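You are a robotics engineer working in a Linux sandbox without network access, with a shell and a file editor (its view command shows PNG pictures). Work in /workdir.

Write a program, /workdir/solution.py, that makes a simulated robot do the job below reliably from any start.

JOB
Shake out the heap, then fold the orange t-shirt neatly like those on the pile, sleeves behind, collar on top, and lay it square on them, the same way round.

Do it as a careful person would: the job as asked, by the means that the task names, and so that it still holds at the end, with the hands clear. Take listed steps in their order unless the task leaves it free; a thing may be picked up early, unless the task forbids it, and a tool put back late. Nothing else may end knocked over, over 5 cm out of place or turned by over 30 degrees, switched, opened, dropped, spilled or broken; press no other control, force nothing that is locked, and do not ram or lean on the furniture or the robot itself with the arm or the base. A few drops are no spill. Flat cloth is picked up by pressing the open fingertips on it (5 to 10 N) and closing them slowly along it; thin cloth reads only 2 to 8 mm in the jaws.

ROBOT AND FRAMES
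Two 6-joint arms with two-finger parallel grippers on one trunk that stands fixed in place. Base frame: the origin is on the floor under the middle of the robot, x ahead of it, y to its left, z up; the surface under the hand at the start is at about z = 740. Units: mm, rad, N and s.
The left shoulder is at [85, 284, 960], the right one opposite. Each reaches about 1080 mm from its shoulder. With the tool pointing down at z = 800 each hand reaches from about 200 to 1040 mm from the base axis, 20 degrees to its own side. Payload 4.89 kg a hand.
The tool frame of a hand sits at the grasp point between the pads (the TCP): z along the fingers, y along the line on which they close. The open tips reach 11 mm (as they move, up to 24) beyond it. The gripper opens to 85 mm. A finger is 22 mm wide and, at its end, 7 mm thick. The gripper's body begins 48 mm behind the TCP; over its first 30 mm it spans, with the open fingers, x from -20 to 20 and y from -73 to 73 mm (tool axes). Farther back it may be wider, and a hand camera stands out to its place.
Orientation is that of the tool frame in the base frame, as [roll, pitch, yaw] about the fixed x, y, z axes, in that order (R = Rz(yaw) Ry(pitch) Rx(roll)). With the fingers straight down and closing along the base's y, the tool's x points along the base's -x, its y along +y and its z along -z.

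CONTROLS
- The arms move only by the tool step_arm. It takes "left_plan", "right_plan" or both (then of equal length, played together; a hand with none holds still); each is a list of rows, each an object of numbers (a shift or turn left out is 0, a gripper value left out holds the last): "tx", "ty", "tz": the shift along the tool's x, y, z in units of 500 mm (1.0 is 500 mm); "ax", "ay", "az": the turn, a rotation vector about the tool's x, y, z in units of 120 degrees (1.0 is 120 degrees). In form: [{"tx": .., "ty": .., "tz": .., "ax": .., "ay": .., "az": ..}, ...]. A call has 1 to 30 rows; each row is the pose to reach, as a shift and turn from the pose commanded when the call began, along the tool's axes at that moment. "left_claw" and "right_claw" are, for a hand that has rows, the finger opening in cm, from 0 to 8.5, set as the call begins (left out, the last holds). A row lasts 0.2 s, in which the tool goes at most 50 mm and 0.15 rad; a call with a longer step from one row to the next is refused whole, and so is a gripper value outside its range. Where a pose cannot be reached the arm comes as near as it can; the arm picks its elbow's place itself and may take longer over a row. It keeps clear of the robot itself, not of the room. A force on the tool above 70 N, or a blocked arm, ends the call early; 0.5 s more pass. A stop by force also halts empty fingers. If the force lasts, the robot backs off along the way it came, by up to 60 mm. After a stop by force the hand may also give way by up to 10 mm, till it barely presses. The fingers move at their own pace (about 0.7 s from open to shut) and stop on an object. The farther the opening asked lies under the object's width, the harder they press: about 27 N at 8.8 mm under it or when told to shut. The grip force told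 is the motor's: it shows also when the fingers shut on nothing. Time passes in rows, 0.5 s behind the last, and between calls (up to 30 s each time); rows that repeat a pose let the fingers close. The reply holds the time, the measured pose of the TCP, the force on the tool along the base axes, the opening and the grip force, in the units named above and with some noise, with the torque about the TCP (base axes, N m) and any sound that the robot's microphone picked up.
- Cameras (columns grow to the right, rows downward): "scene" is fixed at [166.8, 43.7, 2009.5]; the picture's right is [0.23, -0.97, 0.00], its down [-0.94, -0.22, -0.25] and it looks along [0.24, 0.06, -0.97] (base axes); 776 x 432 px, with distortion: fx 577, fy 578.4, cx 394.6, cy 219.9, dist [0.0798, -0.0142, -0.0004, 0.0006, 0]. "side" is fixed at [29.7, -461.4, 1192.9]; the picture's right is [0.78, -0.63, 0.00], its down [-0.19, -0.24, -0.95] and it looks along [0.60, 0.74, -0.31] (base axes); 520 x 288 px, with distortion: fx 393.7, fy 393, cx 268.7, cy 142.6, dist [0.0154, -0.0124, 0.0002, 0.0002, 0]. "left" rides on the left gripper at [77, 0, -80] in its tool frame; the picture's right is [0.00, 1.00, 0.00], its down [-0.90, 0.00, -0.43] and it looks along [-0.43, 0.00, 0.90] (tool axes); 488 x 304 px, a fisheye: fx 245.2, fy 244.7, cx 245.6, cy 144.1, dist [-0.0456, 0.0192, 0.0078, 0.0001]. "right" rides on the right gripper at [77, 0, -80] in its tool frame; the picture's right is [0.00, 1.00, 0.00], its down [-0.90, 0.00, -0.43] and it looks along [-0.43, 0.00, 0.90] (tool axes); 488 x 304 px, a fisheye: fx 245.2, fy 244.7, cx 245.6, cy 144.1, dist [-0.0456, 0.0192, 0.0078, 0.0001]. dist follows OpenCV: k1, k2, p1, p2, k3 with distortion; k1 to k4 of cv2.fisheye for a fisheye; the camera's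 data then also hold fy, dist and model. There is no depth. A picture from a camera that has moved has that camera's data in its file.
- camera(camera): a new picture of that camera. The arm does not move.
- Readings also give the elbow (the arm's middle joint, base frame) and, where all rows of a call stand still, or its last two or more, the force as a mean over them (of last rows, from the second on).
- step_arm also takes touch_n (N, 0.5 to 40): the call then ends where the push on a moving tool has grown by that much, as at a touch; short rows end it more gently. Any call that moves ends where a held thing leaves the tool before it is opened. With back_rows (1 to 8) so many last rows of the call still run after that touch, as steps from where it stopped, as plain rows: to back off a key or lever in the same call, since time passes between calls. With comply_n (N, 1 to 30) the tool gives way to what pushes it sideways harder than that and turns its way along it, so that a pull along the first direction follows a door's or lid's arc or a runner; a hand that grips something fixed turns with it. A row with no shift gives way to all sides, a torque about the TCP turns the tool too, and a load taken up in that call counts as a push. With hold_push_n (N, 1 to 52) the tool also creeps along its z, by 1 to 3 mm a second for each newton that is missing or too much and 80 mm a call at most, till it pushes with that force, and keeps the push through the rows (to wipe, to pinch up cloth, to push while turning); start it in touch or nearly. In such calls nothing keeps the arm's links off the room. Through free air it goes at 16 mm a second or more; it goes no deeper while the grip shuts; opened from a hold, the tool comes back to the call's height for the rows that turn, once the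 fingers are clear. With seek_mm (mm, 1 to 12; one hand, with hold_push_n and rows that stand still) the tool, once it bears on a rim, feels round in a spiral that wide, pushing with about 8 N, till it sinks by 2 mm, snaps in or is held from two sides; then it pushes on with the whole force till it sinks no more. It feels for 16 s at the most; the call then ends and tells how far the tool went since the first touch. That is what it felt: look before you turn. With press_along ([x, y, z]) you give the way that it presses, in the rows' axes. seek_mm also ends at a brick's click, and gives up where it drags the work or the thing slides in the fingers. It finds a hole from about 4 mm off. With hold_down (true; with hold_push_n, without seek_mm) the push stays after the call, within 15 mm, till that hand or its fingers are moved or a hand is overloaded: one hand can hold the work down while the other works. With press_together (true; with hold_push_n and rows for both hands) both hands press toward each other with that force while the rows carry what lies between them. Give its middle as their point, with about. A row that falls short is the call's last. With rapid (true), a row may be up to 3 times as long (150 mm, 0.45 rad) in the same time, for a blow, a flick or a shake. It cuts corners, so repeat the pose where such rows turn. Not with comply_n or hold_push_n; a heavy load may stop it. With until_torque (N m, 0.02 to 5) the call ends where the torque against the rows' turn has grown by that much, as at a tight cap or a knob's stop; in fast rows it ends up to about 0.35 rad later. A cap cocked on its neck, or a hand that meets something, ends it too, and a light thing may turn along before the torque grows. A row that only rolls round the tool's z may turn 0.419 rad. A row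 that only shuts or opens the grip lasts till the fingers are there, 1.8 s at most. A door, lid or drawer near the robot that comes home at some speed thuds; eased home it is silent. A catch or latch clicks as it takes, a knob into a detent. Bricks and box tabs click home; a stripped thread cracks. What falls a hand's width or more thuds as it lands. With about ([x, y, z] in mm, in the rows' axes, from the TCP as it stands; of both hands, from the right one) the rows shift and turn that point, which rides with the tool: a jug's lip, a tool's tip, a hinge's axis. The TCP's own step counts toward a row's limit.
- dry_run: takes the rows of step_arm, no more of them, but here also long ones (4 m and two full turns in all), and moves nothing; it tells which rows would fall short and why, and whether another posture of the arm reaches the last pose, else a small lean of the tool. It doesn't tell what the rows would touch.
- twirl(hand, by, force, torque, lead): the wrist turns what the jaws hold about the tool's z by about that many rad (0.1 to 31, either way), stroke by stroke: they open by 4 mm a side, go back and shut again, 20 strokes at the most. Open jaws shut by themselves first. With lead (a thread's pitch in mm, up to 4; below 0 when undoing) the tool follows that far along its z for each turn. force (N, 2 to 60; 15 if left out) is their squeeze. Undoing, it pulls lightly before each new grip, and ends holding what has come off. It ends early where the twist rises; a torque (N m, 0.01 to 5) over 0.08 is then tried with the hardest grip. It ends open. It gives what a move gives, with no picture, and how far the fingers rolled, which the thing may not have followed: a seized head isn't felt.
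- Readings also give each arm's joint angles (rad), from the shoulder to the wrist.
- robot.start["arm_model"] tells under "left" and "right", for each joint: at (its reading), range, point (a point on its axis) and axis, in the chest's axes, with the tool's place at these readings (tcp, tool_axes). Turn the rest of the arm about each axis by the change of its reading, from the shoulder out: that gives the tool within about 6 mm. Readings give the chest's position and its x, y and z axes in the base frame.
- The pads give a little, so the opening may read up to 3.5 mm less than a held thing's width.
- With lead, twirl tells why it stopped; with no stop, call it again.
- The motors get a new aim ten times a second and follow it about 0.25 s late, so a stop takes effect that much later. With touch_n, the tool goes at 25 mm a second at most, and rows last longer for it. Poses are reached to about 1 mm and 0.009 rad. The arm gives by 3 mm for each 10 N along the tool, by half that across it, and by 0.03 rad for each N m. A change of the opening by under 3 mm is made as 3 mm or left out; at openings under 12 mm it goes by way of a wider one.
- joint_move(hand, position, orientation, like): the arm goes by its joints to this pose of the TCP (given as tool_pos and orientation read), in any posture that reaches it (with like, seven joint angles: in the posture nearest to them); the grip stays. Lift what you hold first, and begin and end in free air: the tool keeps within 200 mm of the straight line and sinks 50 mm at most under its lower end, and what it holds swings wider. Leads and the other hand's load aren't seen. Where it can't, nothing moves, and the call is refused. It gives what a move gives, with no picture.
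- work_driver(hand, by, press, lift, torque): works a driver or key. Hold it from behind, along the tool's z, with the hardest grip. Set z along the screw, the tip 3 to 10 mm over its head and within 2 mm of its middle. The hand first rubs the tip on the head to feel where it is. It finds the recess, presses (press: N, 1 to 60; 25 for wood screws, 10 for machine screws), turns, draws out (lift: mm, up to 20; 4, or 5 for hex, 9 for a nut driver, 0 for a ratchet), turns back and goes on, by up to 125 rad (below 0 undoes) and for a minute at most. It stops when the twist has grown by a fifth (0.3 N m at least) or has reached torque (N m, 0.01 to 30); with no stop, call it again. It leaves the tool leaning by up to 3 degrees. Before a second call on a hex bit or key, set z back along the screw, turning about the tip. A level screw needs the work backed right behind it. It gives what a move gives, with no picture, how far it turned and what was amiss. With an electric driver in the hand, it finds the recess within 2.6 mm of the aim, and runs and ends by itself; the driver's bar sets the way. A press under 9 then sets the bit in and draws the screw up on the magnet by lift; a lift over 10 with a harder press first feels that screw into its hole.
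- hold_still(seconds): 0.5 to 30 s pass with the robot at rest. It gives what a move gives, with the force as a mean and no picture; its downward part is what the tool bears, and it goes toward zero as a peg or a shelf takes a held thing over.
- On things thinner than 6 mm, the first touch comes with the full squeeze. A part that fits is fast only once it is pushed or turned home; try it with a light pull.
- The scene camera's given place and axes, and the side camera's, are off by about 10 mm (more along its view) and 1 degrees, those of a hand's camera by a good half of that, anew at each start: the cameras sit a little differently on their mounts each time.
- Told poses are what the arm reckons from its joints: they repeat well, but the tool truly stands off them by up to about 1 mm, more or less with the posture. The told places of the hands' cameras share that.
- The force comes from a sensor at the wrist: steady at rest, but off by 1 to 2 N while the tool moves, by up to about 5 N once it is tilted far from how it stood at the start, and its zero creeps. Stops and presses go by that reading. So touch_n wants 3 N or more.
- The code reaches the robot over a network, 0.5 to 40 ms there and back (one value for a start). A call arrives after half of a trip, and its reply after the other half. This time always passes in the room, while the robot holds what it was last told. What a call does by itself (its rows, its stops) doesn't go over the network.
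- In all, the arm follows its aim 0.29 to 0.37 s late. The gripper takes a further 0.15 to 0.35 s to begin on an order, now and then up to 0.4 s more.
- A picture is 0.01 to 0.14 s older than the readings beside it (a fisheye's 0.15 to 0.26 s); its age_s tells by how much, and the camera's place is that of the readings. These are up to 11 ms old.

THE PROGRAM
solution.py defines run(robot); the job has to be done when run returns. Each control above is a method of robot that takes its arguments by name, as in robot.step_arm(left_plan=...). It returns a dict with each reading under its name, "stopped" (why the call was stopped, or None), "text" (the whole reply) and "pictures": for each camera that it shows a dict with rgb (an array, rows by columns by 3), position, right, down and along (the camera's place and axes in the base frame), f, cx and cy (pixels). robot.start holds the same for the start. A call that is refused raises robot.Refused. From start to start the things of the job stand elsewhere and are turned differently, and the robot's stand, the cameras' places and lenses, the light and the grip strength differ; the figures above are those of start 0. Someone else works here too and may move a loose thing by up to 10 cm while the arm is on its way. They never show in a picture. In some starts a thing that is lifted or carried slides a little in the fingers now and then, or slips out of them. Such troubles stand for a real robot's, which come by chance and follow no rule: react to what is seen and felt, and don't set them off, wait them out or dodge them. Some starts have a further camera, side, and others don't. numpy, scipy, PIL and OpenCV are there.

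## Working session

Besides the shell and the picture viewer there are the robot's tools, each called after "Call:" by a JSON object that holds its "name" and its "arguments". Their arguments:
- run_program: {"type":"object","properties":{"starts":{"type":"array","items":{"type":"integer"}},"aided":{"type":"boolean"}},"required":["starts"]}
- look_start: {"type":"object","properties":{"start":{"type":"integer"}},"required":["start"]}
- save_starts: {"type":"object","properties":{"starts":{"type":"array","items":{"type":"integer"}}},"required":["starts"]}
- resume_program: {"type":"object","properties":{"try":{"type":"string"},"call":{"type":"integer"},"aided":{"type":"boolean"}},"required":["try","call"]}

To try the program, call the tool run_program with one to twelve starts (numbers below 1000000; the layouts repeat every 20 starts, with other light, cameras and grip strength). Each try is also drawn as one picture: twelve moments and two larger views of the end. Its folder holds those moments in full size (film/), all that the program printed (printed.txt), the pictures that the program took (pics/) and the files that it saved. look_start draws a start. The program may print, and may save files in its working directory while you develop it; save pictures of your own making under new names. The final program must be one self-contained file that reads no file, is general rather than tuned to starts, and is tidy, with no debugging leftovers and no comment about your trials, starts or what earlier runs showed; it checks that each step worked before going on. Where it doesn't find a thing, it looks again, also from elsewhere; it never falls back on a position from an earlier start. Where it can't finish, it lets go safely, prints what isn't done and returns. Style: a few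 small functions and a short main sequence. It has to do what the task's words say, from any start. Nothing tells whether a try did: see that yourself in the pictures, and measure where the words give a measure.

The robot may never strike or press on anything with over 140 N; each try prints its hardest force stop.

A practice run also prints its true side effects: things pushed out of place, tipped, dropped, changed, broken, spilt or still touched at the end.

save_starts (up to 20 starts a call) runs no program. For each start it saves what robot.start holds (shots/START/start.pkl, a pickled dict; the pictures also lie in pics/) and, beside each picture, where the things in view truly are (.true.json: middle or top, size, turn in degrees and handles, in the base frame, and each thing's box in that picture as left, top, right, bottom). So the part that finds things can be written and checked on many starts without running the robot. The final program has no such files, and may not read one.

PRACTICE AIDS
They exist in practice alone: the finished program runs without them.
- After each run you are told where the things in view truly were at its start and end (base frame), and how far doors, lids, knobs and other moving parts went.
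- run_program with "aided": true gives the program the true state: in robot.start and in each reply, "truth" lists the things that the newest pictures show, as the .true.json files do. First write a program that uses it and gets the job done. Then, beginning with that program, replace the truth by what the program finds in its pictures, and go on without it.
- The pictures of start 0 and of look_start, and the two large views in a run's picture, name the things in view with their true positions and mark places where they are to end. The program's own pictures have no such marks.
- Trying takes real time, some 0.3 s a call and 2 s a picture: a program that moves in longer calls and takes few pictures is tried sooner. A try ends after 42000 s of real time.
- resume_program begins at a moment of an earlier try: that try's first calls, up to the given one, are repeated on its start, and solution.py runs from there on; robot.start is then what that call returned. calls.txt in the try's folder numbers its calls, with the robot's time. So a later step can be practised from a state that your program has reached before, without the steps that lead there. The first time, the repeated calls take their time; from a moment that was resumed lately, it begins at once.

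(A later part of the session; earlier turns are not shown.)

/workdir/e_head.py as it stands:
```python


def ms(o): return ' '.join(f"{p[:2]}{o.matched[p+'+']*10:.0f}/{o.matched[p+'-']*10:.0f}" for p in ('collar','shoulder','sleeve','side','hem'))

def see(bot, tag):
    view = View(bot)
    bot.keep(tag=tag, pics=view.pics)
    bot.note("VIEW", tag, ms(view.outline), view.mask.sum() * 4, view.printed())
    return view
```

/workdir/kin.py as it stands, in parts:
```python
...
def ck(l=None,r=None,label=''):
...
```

View /workdir/view/a.png

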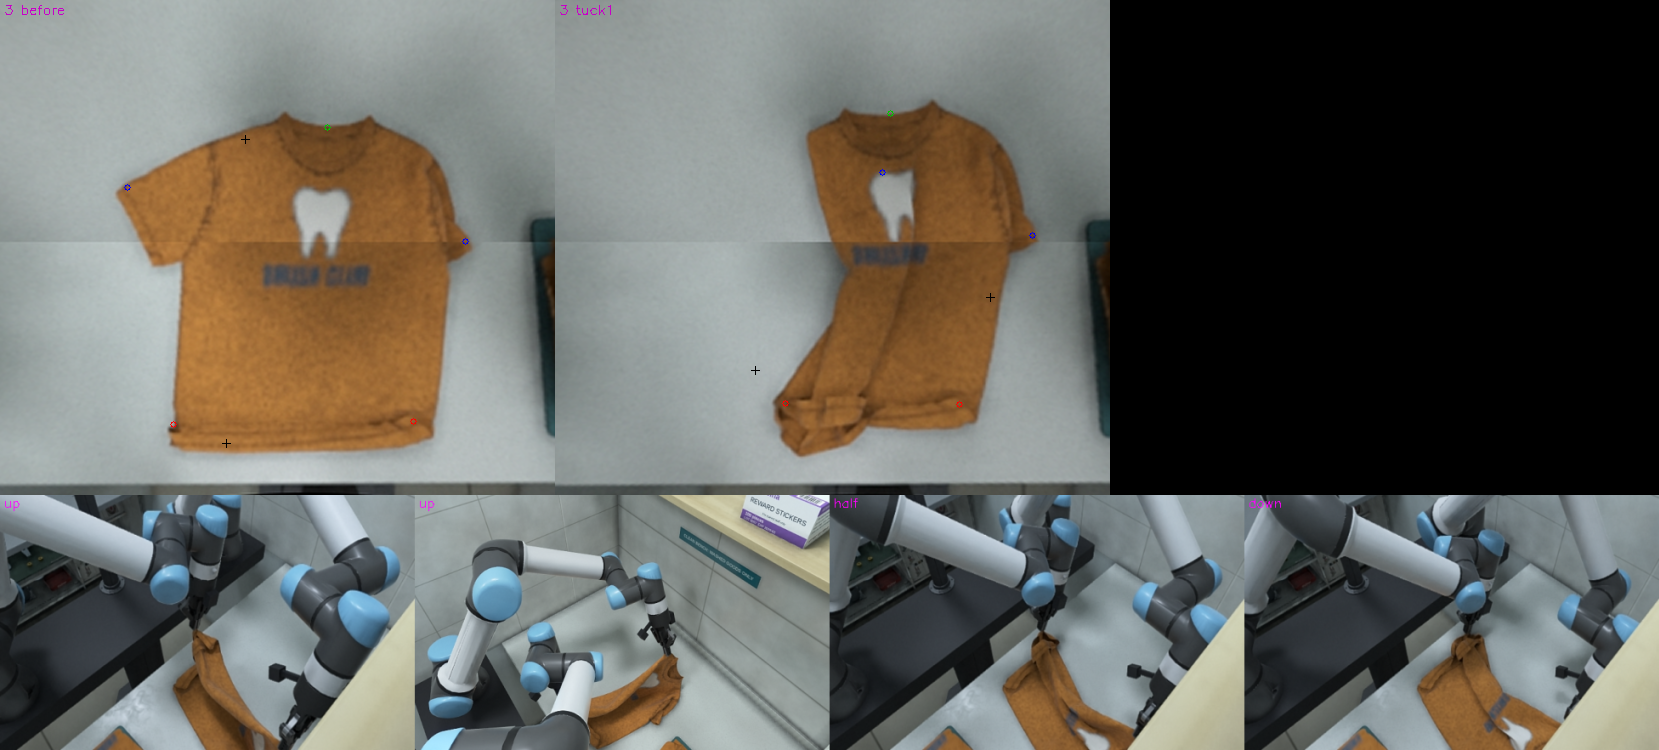

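```bash
cd /workdir
python - <<'E'
from kin import *
def ab(x,y,z,span,turn=0,lean=0,roll=0,tw=(0,0),splay=0):
    h=np.array([-np.sin(np.radians(turn)),np.cos(np.radians(turn))])*span/2
    return (x+h[0],y+h[1],z,turn+tw[0],lean,roll),(x-h[0],y-h[1],z,turn+tw[1],lean,roll)
print('quarter turn')
for a in [(560,90,1280,270,0,15),(580,0,1260,270,-40,25,-10),(600,-130,1240,270,-75,25,-25),(600,-130,1240,270,-70,15,-15),(560,80,1000,270,-75,0,-10),(560,80,1000,270,-75,10,0),(510,290,770,270,-75,0,0),(510,290,770,270,-70,0,0),(510,290,770,270,-70,15,0)]: ck(*ab(*a))
print('hem pick after')
for a in [(620,-125,767,320,105),(620,-125,767,320,110),(620,-125,900,320,110),(620,-80,950,320,90),(580,0,1050,320,50)]: ck(*ab(*a))
print('away')
for a in [(285,90,1230,270),(750,90,770,270,0,-10),(790,90,1240,320,0,45),(310,90,770,320,0,10),(310,90,770,320,0,20),(310,90,770,320,0,0)]: ck(*ab(*a))
print('tuck right flank')
for l,r in [((310,-14,767,0),(735,-14,767,0)),((310,116,897,0,0,15),(725,186,967,0,0,25)),((310,116,897,0,0,15),(725,186,967,0,10,35)),((310,50,830,0,0,18),(730,86,867,0,0,30)),((310,-4,770,0,0,18),(735,-4,770,0,0,30))]: ck(l,r)
E
```

```text
quarter turn
 l[560, 225, 1280, 0, 15, 0] el1.34 r[560, -45, 1280, 0, 15, 0] el1.06 mutual(126, 'grip', 'grip')
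 l[667, 103, 1260, -40, 25, -10] el1.24 r[493, -103, 1260, -40, 25, -10] el1.45 mutual(128, 'grip', 'grip')
 l[730, -95, 1240, -75, 25, -25] el0.85 r[470, -165, 1240, -75, 25, -25] el1.58 mutual(115, 'w2', 'w3')
 l[727, -84, 1240, -70, 15, -15] el0.44 shelf(19, 'w3') r[473, -176, 1240, -70, 15, -15] el1.49 mutual(124, 'w2', 'w3')
 l[690, 115, 1000, -75, 0, -10] el1.37 r[430, 45, 1000, -75, 0, -10] el1.53 mutual(87, 'w2', 'w3')
 l[690, 115, 1000, -75, 10, 0] el1.46 r[430, 45, 1000, -75, 10, 0] el1.75 mutual(90, 'w2', 'w3')
 l[640, 325, 770, -75, 0, 0] el1.90 r[380, 255, 770, -75, 0, 0] el1.36 mutual(70, 'w2', 'w2')
 l[637, 336, 770, -70, 0, 0] el1.92 r[383, 244, 770, -70, 0, 0] el1.39 mutual(73, 'w2', 'w2')
 l[637, 336, 770, -70, 15, 0] el2.10 r[383, 244, 770, -70, 15, 0] el1.49 mutual(66, 'w2', 'w3')
hem pick after
 l[465, -166, 767, 105, 0, 0] el1.49 r[775, -84, 767, 105, 0, 0] el1.18 mutual(78, 'w3', 'fore')
 l[470, -180, 767, 110, 0, 0] el1.44 r[770, -70, 767, 110, 0, 0] el1.17 mutual(60, 'w3', 'fore')
 l[470, -180, 900, 110, 0, 0] el1.34 r[770, -70, 900, 110, 0, 0] el1.06 mutual(32, 'w3', 'fore')
 l[460, -80, 950, 90, 0, 0] el1.58 r[780, -80, 950, 90, 0, 0] el0.97 mutual(71, 'w2', 'elbow')
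 l[457, 103, 1050, 50, 0, 0] el1.79 r[703, -103, 1050, 50, 0, 0] el1.13 mutual(176, 'grip', 'grip')
away
 l[285, 225, 1230, 0, 0, 0] el1.70 side(43, 'elbow') r[285, -45, 1230, 0, 0, 0] el1.49 mutual(126, 'grip', 'grip')
 l[750, 225, 770, 0, -10, 0] el1.30 r[750, -45, 770, 0, -10, 0] el1.01 mutual(126, 'grip', 'grip')
 l[790, 250, 1240, 0, 45, 0] el1.40 r[790, -70, 1240, 0, 45, 0] el1.14 mutual(176, 'grip', 'grip')
 l[310, 250, 770, 0, 10, 0] el2.81 r[310, -70, 770, 0, 10, 0] el2.43 mutual(176, 'grip', 'grip')
 l[310, 250, 770, 0, 20, 0] el2.90 LIM[3] r[310, -70, 770, 0, 20, 0] el2.48 mutual(176, 'grip', 'grip')
 l[310, 250, 770, 0, 0, 0] el2.71 r[310, -70, 770, 0, 0, 0] el2.36 mutual(176, 'grip', 'grip')
tuck right flank
 l[310, -14, 767, 0, 0, 0] el2.16 r[735, -14, 767, 0, 0, 0] el1.19 mutual(107, 'w3', 'elbow')
 l[310, 116, 897, 0, 0, 15] el2.19 r[725, 186, 967, 0, 0, 25] el0.79 mutual(57, 'w3', 'elbow')
 l[310, 116, 897, 0, 0, 15] el2.19 r[725, 186, 967, 0, 10, 35] el1.10 mutual(90, 'w3', 'elbow')
 l[310, 50, 830, 0, 0, 18] el2.08 r[730, 86, 867, 0, 0, 30] el1.22 mutual(88, 'w3', 'elbow')
 l[310, -4, 770, 0, 0, 18] el1.98 r[735, -4, 770, 0, 0, 30] el1.40 mutual(106, 'w3', 'upper')
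```

```bash
cd /workdir; ls; cat build.sh; cat lib.py; cat vis.py
```

```text
act.py
both.sh
build.sh
e_flank.py
e_fold.py
e_head.py
e_pin.py
exp.py
geo.py
kin.py
lg.sh
lib.py
pics
raw.py
runs
shots
show.py
solution.py
start0
t_cal.py
t_fit.py
view
vis.py
cd /workdir && cat lib.py vis.py act.py e_head.py ${1:-exp.py} > solution.py && python -c "import ast;ast.parse(open('solution.py').read())"
import time
import cv2
import numpy as np
from scipy import ndimage
from scipy.optimize import least_squares
from scipy.spatial import cKDTree
from scipy.spatial.transform import Rotation as Rot

DOWN = np.diag([-1.0, 1.0, -1.0])
HANDS = ("left", "right")
SIDE = {"left": 1, "right": -1}
TABLE = 740.0


def pose(x, y, z, yaw=0.0, lean=0.0, roll=0.0):
    """Fingers down; yaw turns the hand, then lean tips the fingers forward and roll to the left (degrees)."""
    return np.array([x, y, z, yaw, lean, roll], float)


def nearest_turn(angle, to, period):
    return to + (angle - to + period / 2) % period - period / 2


def axes_of(p):
    return Rot.from_euler("zyx", [p[3], -p[4], p[5]], degrees=True).as_matrix() @ DOWN


def tool(yaw=0.0, lean=0.0, roll=0.0):
    return axes_of(pose(0, 0, 0, yaw, lean, roll))


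class Bot:
    def __init__(self, robot):
        self.robot, self.last = robot, robot.start
        self.mount = np.zeros(6)
        self.t0 = time.time()

    def at(self, hand):
        turn = Rot.from_euler("xyz", self.last[hand + "_orientation"]) * Rot.from_matrix(DOWN)
        yaw, lean, roll = turn.as_euler("zyx", degrees=True)
        return pose(*self.last[hand + "_tool_pos"], nearest_turn(yaw, -45 * SIDE[hand], 360), -lean, roll)

    def play(self, paths, claw=None, **options):
        """paths: for each hand that moves, one pose a row."""
        count = len(next(iter(paths.values())))
        for first in range(0, count, 30):
            args = dict(options)
            for hand, path in paths.items():
                start = self.at(hand)
                back = axes_of(start).T
                rows = [(*back @ (p[:3] - start[:3]) / 500, *Rot.from_matrix(back @ axes_of(p)).as_rotvec(degrees=True) / 120)
                        for p in path[first:first + 30]]
                args[hand + "_plan"] = [dict(zip(("tx", "ty", "tz", "ax", "ay", "az"), map(float, row))) for row in rows]
                if claw is not None:
                    args[hand + "_claw"] = claw / 10
            self.last = self.robot.step_arm(**args)
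            self.log(f"step {count} {claw} {options}")
            if self.last["stopped"]:
                break

    def move(self, step=110.0, claw=None, wait=0, touch_n=None, **goals):
        """goals: for each hand a pose or a list of poses; the hands pass theirs together, step mm a row at most."""
        corners = np.array([np.vstack([self.at(hand), goal]) for hand, goal in goals.items()])
        rows = []
        for a, b in zip(corners.swapaxes(0, 1), corners.swapaxes(0, 1)[1:]):
            need = max(np.linalg.norm((b - a)[:, :3], axis=1).max() / step, np.abs(b - a)[:, 3:].sum(1).max() / (8 if touch_n else 22))
            rows += list(np.linspace(a, b, int(need) + 2)[1:])
        rows += rows[-1:] * wait
        self.play(dict(zip(goals, np.swapaxes(rows, 0, 1))), claw, **({"touch_n": touch_n} if touch_n else {"rapid": True}))

    def hold(self, hands, rows=1, claw=None, **options):
        self.play({hand: [self.at(hand)] * rows for hand in hands}, claw, **options)

    def look(self, cam="right"):
        r = self.robot.camera(camera=cam)
        self.last = {**self.last, **r}
        self.log("camera " + cam)
        return remount(r["pictures"][cam], self.mount) if cam == "right" else r["pictures"][cam]

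    # DEBUG
    def log(self, what):
        r = self.last
        s = f"[{time.time()-self.t0:6.1f}s t={r['t']:.1f}] {what} {(r['stopped'] or '')[:90]}"
        for h in HANDS:
            s += f" | {h[0]} {np.round(self.at(h)).astype(int).tolist()} F{np.round(r[h+'_ft_force'],1).tolist()} w{r[h+'_grip_width']}"
        t = self.truth()
        if t:
            s += f"\n       C{np.array(t['own_corners']).astype(int).tolist()} N{np.array(t['neck']).astype(int).tolist()} open {t['lies_open']} top {t['top_z']}"
        self.note(s)

    def truth(self):
        for t in self.last.get("truth", []) or []:
            if t.get("name") == "orange t-shirt":
                return t

    def note(self, *s):
        with open("log.txt", "a") as f:
            print(*s, file=f)

    def keep(self, **kw):
        import pickle
        kw.update(truth=self.truth(), things=self.last.get("truth"), t=self.last["t"], mount=self.mount)
        with open("ev.pkl", "ab") as f:
            pickle.dump(kw, f)

# ---------------------------------------------------------------- seeing

CELL = 2.0
GRID = np.stack(np.meshgrid(940 - CELL * np.arange(360), 590 - CELL * np.arange(590), indexing="ij"), -1)


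def cell(p):
    """(row, column) of the grid at the places p."""
    return (GRID[0, 0] - np.asarray(p, float)) / CELL


def camera_axes(pic):
    return np.array([pic["right"], pic["down"], pic["along"]], float).T


def remount(pic, error):
    """The picture with its camera shifted (mm) and turned (rad) on its mount."""
    axes = camera_axes(pic)
    right, down, along = (axes @ Rot.from_rotvec(error[3:]).as_matrix()).T
    return {**pic, "position": pic["position"] + axes @ error[:3], "right": right, "down": down, "along": along}


def project(pic, points):
    """Pixels of base-frame points in a fisheye picture."""
    x, y, z = np.moveaxis((points - np.asarray(pic["position"])) @ camera_axes(pic), -1, 0)
    r = np.hypot(x, y) + 1e-9
    t = np.minimum(np.arctan2(r, z), 1.4)
    g = t * (1 + sum(k * t ** (2 * i + 2) for i, k in enumerate(pic["dist"]))) / r
    return np.stack([x * g * pic["f"] + pic["cx"], y * g * pic["fy"] + pic["cy"]], -1)


def from_above(pic, z):
    """The picture redrawn on the grid, for things at height z."""
    uv = project(pic, np.dstack([GRID, np.full(GRID.shape[:2], z)])).astype(np.float32)
    return cv2.remap(np.ascontiguousarray(pic["rgb"]), uv, None, cv2.INTER_CUBIC).astype(np.float32)


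def orange(rgb):
    r, g, b = np.moveaxis(cv2.GaussianBlur(rgb, (0, 0), 0.7), -1, 0)
    return (r - b > 0.36 * r + 4) & (r > 1.12 * g)


def largest(mask):
    labels, n = ndimage.label(mask)
    return labels == 1 + np.argmax(np.bincount(labels.ravel())[1:]) if n else mask


def print_centre(pic, near):
    """Middle of the white print on the pile, or None."""
    rgb = from_above(pic, near[2])
    cloth = orange(rgb)
    spot = largest(ndimage.binary_fill_holes(cloth) & ~cloth & (np.linalg.norm(GRID - near[:2], axis=-1) < 110))
    if not 2000 < spot.sum() * CELL ** 2 < 7000:
        return None
    return np.append(GRID[spot].mean(0), near[2])


def mount_error(sightings):
    """How the hand camera sits on its mount, from pictures of one fixed point."""
    pixels = [project(pic, p) for pic, p in sightings]
    spread = np.array([4, 4, 4, 0.008, 0.008, 0.008])

    def misfit(v):
        off = [(project(remount(pic, v[:6] * spread), v[6:]) - uv) / 0.4 for (pic, _), uv in zip(sightings, pixels)]
        return np.concatenate(off + [v[:6]])

    fit = least_squares(misfit, np.append(np.zeros(6), sightings[0][1]), loss="soft_l1")
    return fit.x[:6] * spread, fit.x[6:], fit.fun


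# The flat shirt in its own axes: u across from the middle, v down from the top of the collar.
HALF_OUTLINE = (("collar", 0, 13), ("collar", 30, 10), ("shoulder", 57, 0), ("shoulder", 68, 12), ("sleeve", 150, 45), ("sleeve", 273, 116),
                ("sleeve", 222, 208), ("side", 176, 200), ("hem", 176, 472), ("", 0, 472))


def sample_outline():
    points, normals, parts = [], [], []
    for (part, *a), (_, *b) in zip(HALF_OUTLINE, HALF_OUTLINE[1:]):
        a, b = np.array(a, float), np.array(b, float)
        length = np.linalg.norm(b - a)
        count = max(1, round(length / 9))
        for s in (np.arange(count) + 0.5) / count:
            for side in (1, -1):
                points.append((a + s * (b - a)) * (side, 1))
                normals.append(np.array([(b - a)[1] * side, (a - b)[0]]) / length)
                parts.append(part + "+-"[side < 0])
    return np.array(points), np.array(normals), np.array(parts)


def rim(mask):
    """Points round the mask's edge and the outward normals there."""
    ring = max(cv2.findContours(mask.astype(np.uint8), cv2.RETR_EXTERNAL, cv2.CHAIN_APPROX_NONE)[0], key=len)[:, 0]
    points = ndimage.gaussian_filter1d(GRID[ring[:, 1], ring[:, 0]], 1.5, axis=0, mode="wrap")
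    along = np.roll(points, -3, 0) - np.roll(points, 3, 0)
    normals = along[:, ::-1] * (1, -1) / (np.linalg.norm(along, axis=1, keepdims=True) + 1e-9)
    normals *= np.sign(np.sum(normals * (points - points.mean(0))))
    return points + normals * CELL / 2, normals


def turned(angle):
    return np.array([[np.cos(angle), -np.sin(angle)], [np.sin(angle), np.cos(angle)]])


def heading(v):
    return np.arctan2(v[..., 1], v[..., 0])


class Outline:
    """The flat shirt's outline fitted to the edge of the cloth; matched tells which share of each part agrees."""
    points, normals, parts = sample_outline()

    def __init__(self, mask):
        self.edge, self.outward = rim(mask)
        self.tree = cKDTree(np.hstack([self.edge, 25 * self.outward]))
        upper = np.flatnonzero(self.points[:, 1] < 110)[::5]
        guesses = []
        for p, n in zip(self.edge[::7], self.outward[::7]):
            for k in upper:
                axes = turned(heading(n) - heading(self.normals[k]))
                guesses.append(np.vstack([axes.T, p - axes @ self.points[k]]))
        guesses = np.array(guesses)
        weight = np.where(self.points[:, 1] < 210, 1.0, 0.35)
        worth = self.agreement(guesses, 20)[0] @ weight
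        fits = np.array([self.refine(g) for g in guesses[np.argsort(-worth)[:20]]])
        self.map = fits[np.argmax(self.agreement(fits, 10)[0] @ weight)]
        agrees = self.agreement(self.map, 13)[0]
        self.matched = {part: agrees[self.parts == part].mean() for part in set(self.parts)}

    def agreement(self, maps, within):
        at = self.points @ maps[..., :2, :] + maps[..., 2:, :]
        gap, nearest = self.tree.query(np.concatenate([at, 25 * self.normals @ maps[..., :2, :]], -1), distance_upper_bound=3 * within)
        return np.exp(-(np.minimum(gap / within, 3)) ** 2), np.minimum(nearest, len(self.edge) - 1)

    def refine(self, guess):
        """Closest-point fit of a turn, a shift and a little strain."""
        rows = np.column_stack([self.points, np.ones(len(self.points))])
        for within in (25, 25, 20, 20, 15, 15, 12, 12):
            weight, nearest = self.agreement(guess, within)
            u, _, vt = np.linalg.svd(guess[:2])
            n = self.outward[nearest]
            lhs = np.vstack([(rows[:, :, None] * n[:, None, :]).reshape(-1, 6) * weight[:, None], np.diag([250, 250, 250, 250, 0.1, 0.1])])
            rhs = np.concatenate([np.sum(n * self.edge[nearest], 1) * weight, 250 * (u @ vt).ravel(), 0.1 * guess[2]])
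            guess = np.linalg.lstsq(lhs, rhs, rcond=None)[0].reshape(3, 2)
        return guess

    def place(self, u, v):
        return np.array([u, v, 1.0]) @ self.map


    def way(self, du, dv):
        d = np.array([du, dv]) @ self.map[:2]
        return d / np.linalg.norm(d)
```

```bash
cd /workdir; cat act.py; cat e_head.py; cat e_fold.py; cat exp.py
```

```text
# ---------------------------------------------------------------- looking round

PARK = {"left": pose(480, 360, 1200), "right": pose(480, -300, 1150)}
MIDDLE = 90.0
PILE_TOP = TABLE + 66


class Lost(Exception):
    """The cloth is not, or no longer, in the fingers."""


def calibrate(bot):
    views = [pose(510, -275, 1140, 0, -15), pose(430, -295, 980), pose(470, -335, 1010, 70), pose(520, -260, 1090, 140),
             pose(560, -180, 1080, 70), pose(470, -335, 1030, 0), pose(470, -250, 1020, -80), pose(570, -235, 1190, -80, 0, 15), pose(400, -115, 1030, -30, 10), pose(470, 90, 1130, 0, -12)]
    sightings = []
    for view in views:
        bot.move(wait=1, claw=85, left=PARK["left"], right=view)
        pic = bot.look()
        spot = print_centre(pic, np.array([470, -335, PILE_TOP]))
        if spot is not None:
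            sightings.append((pic, spot))
    bot.mount, spot, res = mount_error(sightings)
    bot.note("cal", len(sightings), np.round(bot.mount, 3), np.round(spot), np.std(res[:-6]) * .4)
    return spot


def retreat(bot):
    """Where one arm reaches over the other, the far one leaves first."""
    far = max(HANDS, key=lambda hand: bot.at(hand)[0])
    near = min(HANDS, key=lambda hand: bot.at(hand)[0])
    if bot.at(far)[0] - bot.at(near)[0] > 150 and bot.at(near)[2] < 950:
        bot.move(**{far: PARK[far]})
        bot.move(**{near: [pose(450, -200 * SIDE[far], 900), PARK[near]]})


class View:
    """The bench from above, put together from two pictures of the right hand's camera."""

    def __init__(self, bot, z=TABLE + 5):
        pics = []
        retreat(bot)
        for view in (pose(470, MIDDLE, 1130, 0, -12), pose(640, MIDDLE, 1100)):
            bot.move(wait=1, claw=85, left=PARK["left"], right=view)
            pics.append(bot.look())
        self.pics = pics
        self.rgb = np.where(GRID[..., :1] < 570, from_above(pics[0], z), from_above(pics[1], z))
        self.cloth = orange(self.rgb) & (GRID[..., 1] > -232)
        self.mask = ndimage.binary_fill_holes(largest(self.cloth))
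        self.points = GRID[self.mask]
        self.outline = Outline(self.mask)

    def printed(self):
        """Area of the print that shows, in square mm."""
        return (self.mask & ~self.cloth).sum() * CELL ** 2

    def corner(self, near, direction, within=70, inset=20):
        """Where to pinch the cloth's farthest corner in that direction, and the way that corner points."""
        points = self.points[(self.points[:, 1] < 400) & (self.points[:, 0] < 880) & (self.points[:, 0] > 275)]
        gap = np.linalg.norm(points - near, axis=1)
        points = points[gap < gap.min() + within]
        reach = points @ direction
        end = points[reach > reach.max() - 3].mean(0)
        way = end - points[np.linalg.norm(points - end, axis=1) < 45].mean(0)
        way /= np.linalg.norm(way)
        return end - inset * way, way

    def grip(self, near, direction, closing, inset=6, within=60):
        """The place near there, and farthest in that direction, at which both fingertips come down on the cloth."""
        depth = (ndimage.distance_transform_edt(self.mask) - 0.5) * CELL
        under = [ndimage.map_coordinates(depth, cell(self.points + s * 17 * closing).T, order=1) for s in (1, -1)]
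        points = self.points[np.minimum(*under) >= inset]
        gap = np.linalg.norm(points - near, axis=1)
        points = points[gap < gap.min() + within]
        reach = points @ direction
        return points[reach > reach.max() - 1.5].mean(0)

    def tip(self, direction):
        return self.corner(0, direction, np.inf)

    def shows_shoulders(self):
        m = self.outline.matched
        one_flank = max(min(m["sleeve" + s], m["side" + s] + 0.05) for s in "+-") > 0.5
        both_sleeves = min(m["sleeve+"], m["sleeve-"]) > 0.65
        return min(m["shoulder+"], m["shoulder-"]) > 0.45 and (one_flank or both_sleeves) and self.mask.sum() * CELL ** 2 > 65000

    def along_edge(self, start, way, inset):
        """The point inset mm short of where the cloth ends on the way from start."""
        line = start + np.arange(300)[:, None] * way
        on = ndimage.map_coordinates(self.mask.astype(float), cell(line).T, order=1) > 0.5
        return start + (np.argmin(on) - inset) * way


# ---------------------------------------------------------------- handling cloth

def check_grip(bot, hands):
    if any(bot.last[hand + "_grip_width"] < 1.0 for hand in hands):
        raise Lost


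def carry(bot, **options):
    bot.move(**options)
    check_grip(bot, [hand for hand in HANDS if hand in options])


def pinch(bot, opening=45, **spots):
    """Presses the open fingertips on the cloth and closes them along it; spots: (x, y, yaw) for each hand."""
    bot.keep(tag="pinch", at={h: (np.array(v[:2]), v[2]) for h, v in spots.items()})
    if len(spots) == 1:
        bot.move(right=PARK["right"])
    else:
        near = min(spots, key=lambda hand: spots[hand][0])
        if abs(spots["left"][0] - spots["right"][0]) > 150:
            bot.move(right=PARK["right"])
            bot.move(**{near: [pose(*bot.at(near)[:2], TABLE + 170, spots[near][2]), pose(*spots[near][:2], TABLE + 80, spots[near][2])]})
        else:
            bot.move(right=pose(*(spots["right"][:2] + bot.at("right")[:2]) / 2, 1000, spots["right"][2] / 2))
    bot.move(claw=opening, **{hand: [pose(x, y, min(TABLE + 170, bot.at(hand)[2]), yaw), pose(x, y, TABLE + 80, yaw)] for hand, (x, y, yaw) in spots.items()})
    bot.move(step=25, **{hand: pose(x, y, TABLE + 27, yaw) for hand, (x, y, yaw) in spots.items()})
    bot.hold(spots, 2, hold_push_n=6)
    bot.hold(spots, 1, claw=0, hold_push_n=6)
    check_grip(bot, spots)


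def let_go(bot, hands, opening=30):
    bot.hold(hands, 1, claw=opening)
    bot.move(**{hand: bot.at(hand) + np.append(-80 * axes_of(bot.at(hand))[:, 2], (0, 0, 0)) for hand in hands})


def shake(bot, hands):
    bot.play({hand: [bot.at(hand) + (0, 0, dz, 0, 0, 0) for dz in (-100, -100, 25, 25, -100, -100, 25, 25, 0)] for hand in hands}, rapid=True)
    check_grip(bot, hands)


TWIST = {"left": -90, "right": 90}


def abreast(x, y, z, span, turn=0.0, lean=0.0):
    """Poses of both hands, span mm apart round (x, y), on a line turned from the robot's y."""
    half = turned(np.radians(turn)) @ (0, span / 2)
    return {hand: pose(x + s * half[0], y + s * half[1], z, turn + TWIST[hand], lean) for hand, s in SIDE.items()}


def through(*stages):
    return {hand: [stage[hand] for stage in stages] for hand in stages[0]}


def raised(bot, hands, z):
    return {hand: np.concatenate([bot.at(hand)[:2], [z], bot.at(hand)[3:]]) for hand in hands}


def across(hand, way, about):
    """Yaw at which the fingers close square to way."""
    return nearest_turn(np.degrees(heading(way)), np.clip(about, *sorted((-85 * SIDE[hand], 20 * SIDE[hand]))), 180)


# ---------------------------------------------------------------- shaking out

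def hang_and_trail(bot):
    """The left hand shakes what it holds and lays it out to the right, the lowest corner first."""
    carry(bot, left=[raised(bot, ["left"], 950)["left"], pose(500, 365, 1330, -90)])
    shake(bot, ["left"])
    carry(bot, step=70, left=pose(500, -100, TABLE + 36, -90))
    let_go(bot, ["left"])


def lift_heap(bot, view):
    x, y = view.points.mean(0)
    bot.move(right=PARK["right"])
    bot.move(claw=35, left=[pose(x, y, TABLE + 250, -90), pose(x, y, TABLE + 130, -90)])
    bot.move(step=25, left=pose(x, y, TABLE + 66, -90))
    bot.hold(["left"], 1, claw=0)
    check_grip(bot, ["left"])
    hang_and_trail(bot)


def hang_by_corner(bot, view, direction):
    spot, way = view.tip(np.array(direction, float))
    pinch(bot, left=(*spot, across("left", way, -90)))
    hang_and_trail(bot)


def spread_by_corners(bot, first, second):
    """Takes two corners, draws the cloth taut between them, shakes it and lays it towards the robot."""
    (left, left_way), (right, right_way) = sorted((first, second), key=lambda tip: -tip[0][1])
    turn = np.degrees(heading(left - right)) - 90
    pinch(bot, left=(*left, across("left", left_way, turn - 90)), right=(*right, across("right", right_way, turn + 90)))
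    carry(bot, **through(raised(bot, HANDS, 900), abreast(600, 80, 1250, np.linalg.norm(left - right) - 10, lean=25)))
    carry(bot, step=20, touch_n=3.5, **abreast(600, 80, 1250, 570, lean=25))
    span = bot.at("left")[1] - bot.at("right")[1] - 15
    bot.note("stretched", span + 15)
    carry(bot, **abreast(600, 80, 1250, span, lean=25))
    shake(bot, HANDS)
    carry(bot, step=70, **through(abreast(760, 80, 1150, span, lean=35), abreast(370, 80, TABLE + 34, span)))
    let_go(bot, HANDS)


def lay_by(bot, view, spots, width, length, slant=0, opening=45):
    """Lifts the shirt by two places of its edge, and trails it out face down."""
    o = view.outline
    left, right = sorted(spots, key=lambda p: -p[1])
    turn = np.degrees(heading(left - right)) - 90
    beyond = (o.place(0, 230) - left) @ turned(np.radians(turn))[:, 0] > 0
    towards_robot = beyond != (view.printed() > 500)
    bot.note("lay_by", turn, towards_robot, view.printed(), np.linalg.norm(left - right))
    TWIST.update(left=-90 if turn > -70 else 90, right=90 if turn < 70 else -90)
    pinch(bot, opening, left=(*left, turn + TWIST["left"]), right=(*right, turn + TWIST["right"]))
    bot.keep(tag="close", raw=[bot.look("left"), bot.look("right")])
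    span = np.linalg.norm(left - right) - 10
    carry(bot, **through(raised(bot, HANDS, 900), abreast(540, MIDDLE, 1150, span, turn / 2, 10), abreast(560, MIDDLE, 1350, span, lean=25)))
    carry(bot, step=20, touch_n=3, **abreast(560, MIDDLE, 1350, width, lean=25))
    span = bot.at("left")[1] - bot.at("right")[1] - 10
    bot.note("stretched", span + 10)
    carry(bot, **abreast(560, MIDDLE, 1350, span, lean=25))
    shake(bot, HANDS)
    bot.keep(tag="hang", raw=[bot.look(c) for c in ("left", "right", "scene", "side")])
    slant *= 1 if left is spots[0] else -1
    z = TABLE + length
    if towards_robot:
        path = abreast(700, MIDDLE, 1330, span, lean=45), abreast(810, MIDDLE, z + 20, span, lean=60), abreast(400, MIDDLE, TABLE + 70, span, slant, 0), abreast(340, MIDDLE, TABLE + 30, span, slant, -15)
    else:
        path = abreast(320, MIDDLE, z + 40, span), abreast(730, MIDDLE, TABLE + 70, span, -slant, 15), abreast(790, MIDDLE, TABLE + 30, span, -slant, 15)
    carry(bot, step=60, **through(*path))
    let_go(bot, HANDS)


def sleeve_end(view, side, inset=20):
    o = view.outline
    return view.corner(o.place(side * 273, 116), o.way(side, -0.3), inset=inset)[0]


def hem_corner(view, side, inset=20):
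    o = view.outline
    return view.corner(o.place(side * 176, 472), o.way(side, 1), inset=inset)[0]


def drop_safely(bot):
    """After a lost grip: lays down whatever a hand still holds, in the middle of the bench."""
    holding = [hand for hand in HANDS if 1.0 <= bot.last[hand + "_grip_width"] < 30]
    bot.note("LOST, holding", holding)
    for hand in HANDS:
        if hand not in holding:
            bot.move(claw=85, **{hand: [raised(bot, [hand], max(950, bot.at(hand)[2]))[hand], PARK[hand]]})
    for hand in holding:
        yaw = -90 * SIDE[hand]
        bot.move(step=70, **{hand: [pose(500, 150 if hand == "left" else 0, 1250, yaw, 20), pose(520, 50, 1150, yaw), pose(520, 80, 850, yaw)]})
        let_go(bot, [hand])



def ms(o): return ' '.join(f"{p[:2]}{o.matched[p+'+']*10:.0f}/{o.matched[p+'-']*10:.0f}" for p in ('collar','shoulder','sleeve','side','hem'))

def see(bot, tag):
    view = View(bot)
    bot.keep(tag=tag, pics=view.pics)
    bot.note("VIEW", tag, ms(view.outline), view.mask.sum() * 4, view.printed())
    return view

HALF = 104

def tuck(bot, view, s):
    """Front up, collar away: lifts the fold line on the robot's left (s = 1) or right and lays it down on the flank."""
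    o = view.outline
    side = s if o.way(1, 0)[1] > 0 else -s
    up, out = o.way(0, -1), o.way(side, 0)
    out = np.array([-up[1], up[0]]) * s
    far, near = HANDS[::s]
    yaw = np.degrees(heading(up))
    top = view.along_edge(o.place(side * HALF, 100), up, 14)
    hem = view.along_edge(o.place(side * HALF, 380), -up, 12)
    pinch(bot, 28, **{far: (*top, yaw), near: (*hem, yaw)})
    def stage(f, roll, extra=0):
        ease = 6 * f * f
        return {far: pose(*(top - out * (200 * f + extra) - up * ease), TABLE + 27 + 200 * f + extra / 2, yaw, 0, -s * roll),
                near: pose(*(hem - out * (130 * f + extra) + up * ease), TABLE + 27 + 130 * f + extra / 2, yaw, 0, -s * roll * .6)}
    carry(bot, step=50, wait=2, **through(stage(0.5, 0, -10), stage(1, 25)))
    bot.keep(tag="up", raw=[bot.look(c) for c in ("side", "scene")])
    carry(bot, step=35, **through(stage(0.45, 30)))
    bot.keep(tag="half", raw=[bot.look(c) for c in ("side",)])
    carry(bot, step=35, **through(stage(0, 30, 10)))
    bot.keep(tag="down", raw=[bot.look(c) for c in ("side",)])
    let_go(bot, HANDS, 24)


def run(robot):
    bot = Bot(robot)
    bot.mount = np.array([-0.29643, 1.01171, 6.65107, -0.00101, 0.00158, -0.0071])
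    view = see(bot, "before")
    tuck(bot, view, 1)
    view = see(bot, "tuck1")
    tuck(bot, view, -1)
    view = see(bot, "tuck2")

def ms(o): return ' '.join(f"{p[:2]}{o.matched[p+'+']*10:.0f}/{o.matched[p+'-']*10:.0f}" for p in ('collar','shoulder','sleeve','side','hem'))

def run(robot):
    bot = Bot(robot)
    calibrate(bot)
    last, laid = "start", 0
    for k in range(9):
        view = View(bot)
        bot.keep(tag=last, pics=view.pics)
        bot.note("VIEW", k, last, ms(view.outline), view.mask.sum() * 4, view.printed())
        if last == "laid" or k == 8:
            break
        try:
            if view.shows_shoulders():
                last = "laid" if lay_by_shoulders(bot, view) else "turned"
            elif last == "start":
                lift_heap(bot, view)
                last = "heap"
            elif last in ("heap", "lost", "pair2", "turned"):
                hang_by_corner(bot, view, (0, 1) if last == "heap" else (1, 0))
                last = "line"
            elif last == "line":
                spread_by_corners(bot, view.tip(np.array([0, 1.])), view.tip(np.array([0, -1.])))
                last = "pair"
            else:
                low = view.tip(np.array([1., 0]))
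                ends = [view.tip(np.array([-.4, s])) for s in (1, -1)]
                ends = sorted((e for e in ends if np.linalg.norm(e[0] - low[0]) > 200), key=lambda e: np.linalg.norm(e[0] - low[0]))
                if ends:
                    spread_by_corners(bot, low, ends[0])
                    last = "pair2"
                else:
                    hang_by_corner(bot, view, (1, 0))
                    last = "line"
        except Lost:
            drop_safely(bot)
            last = "lost"
```

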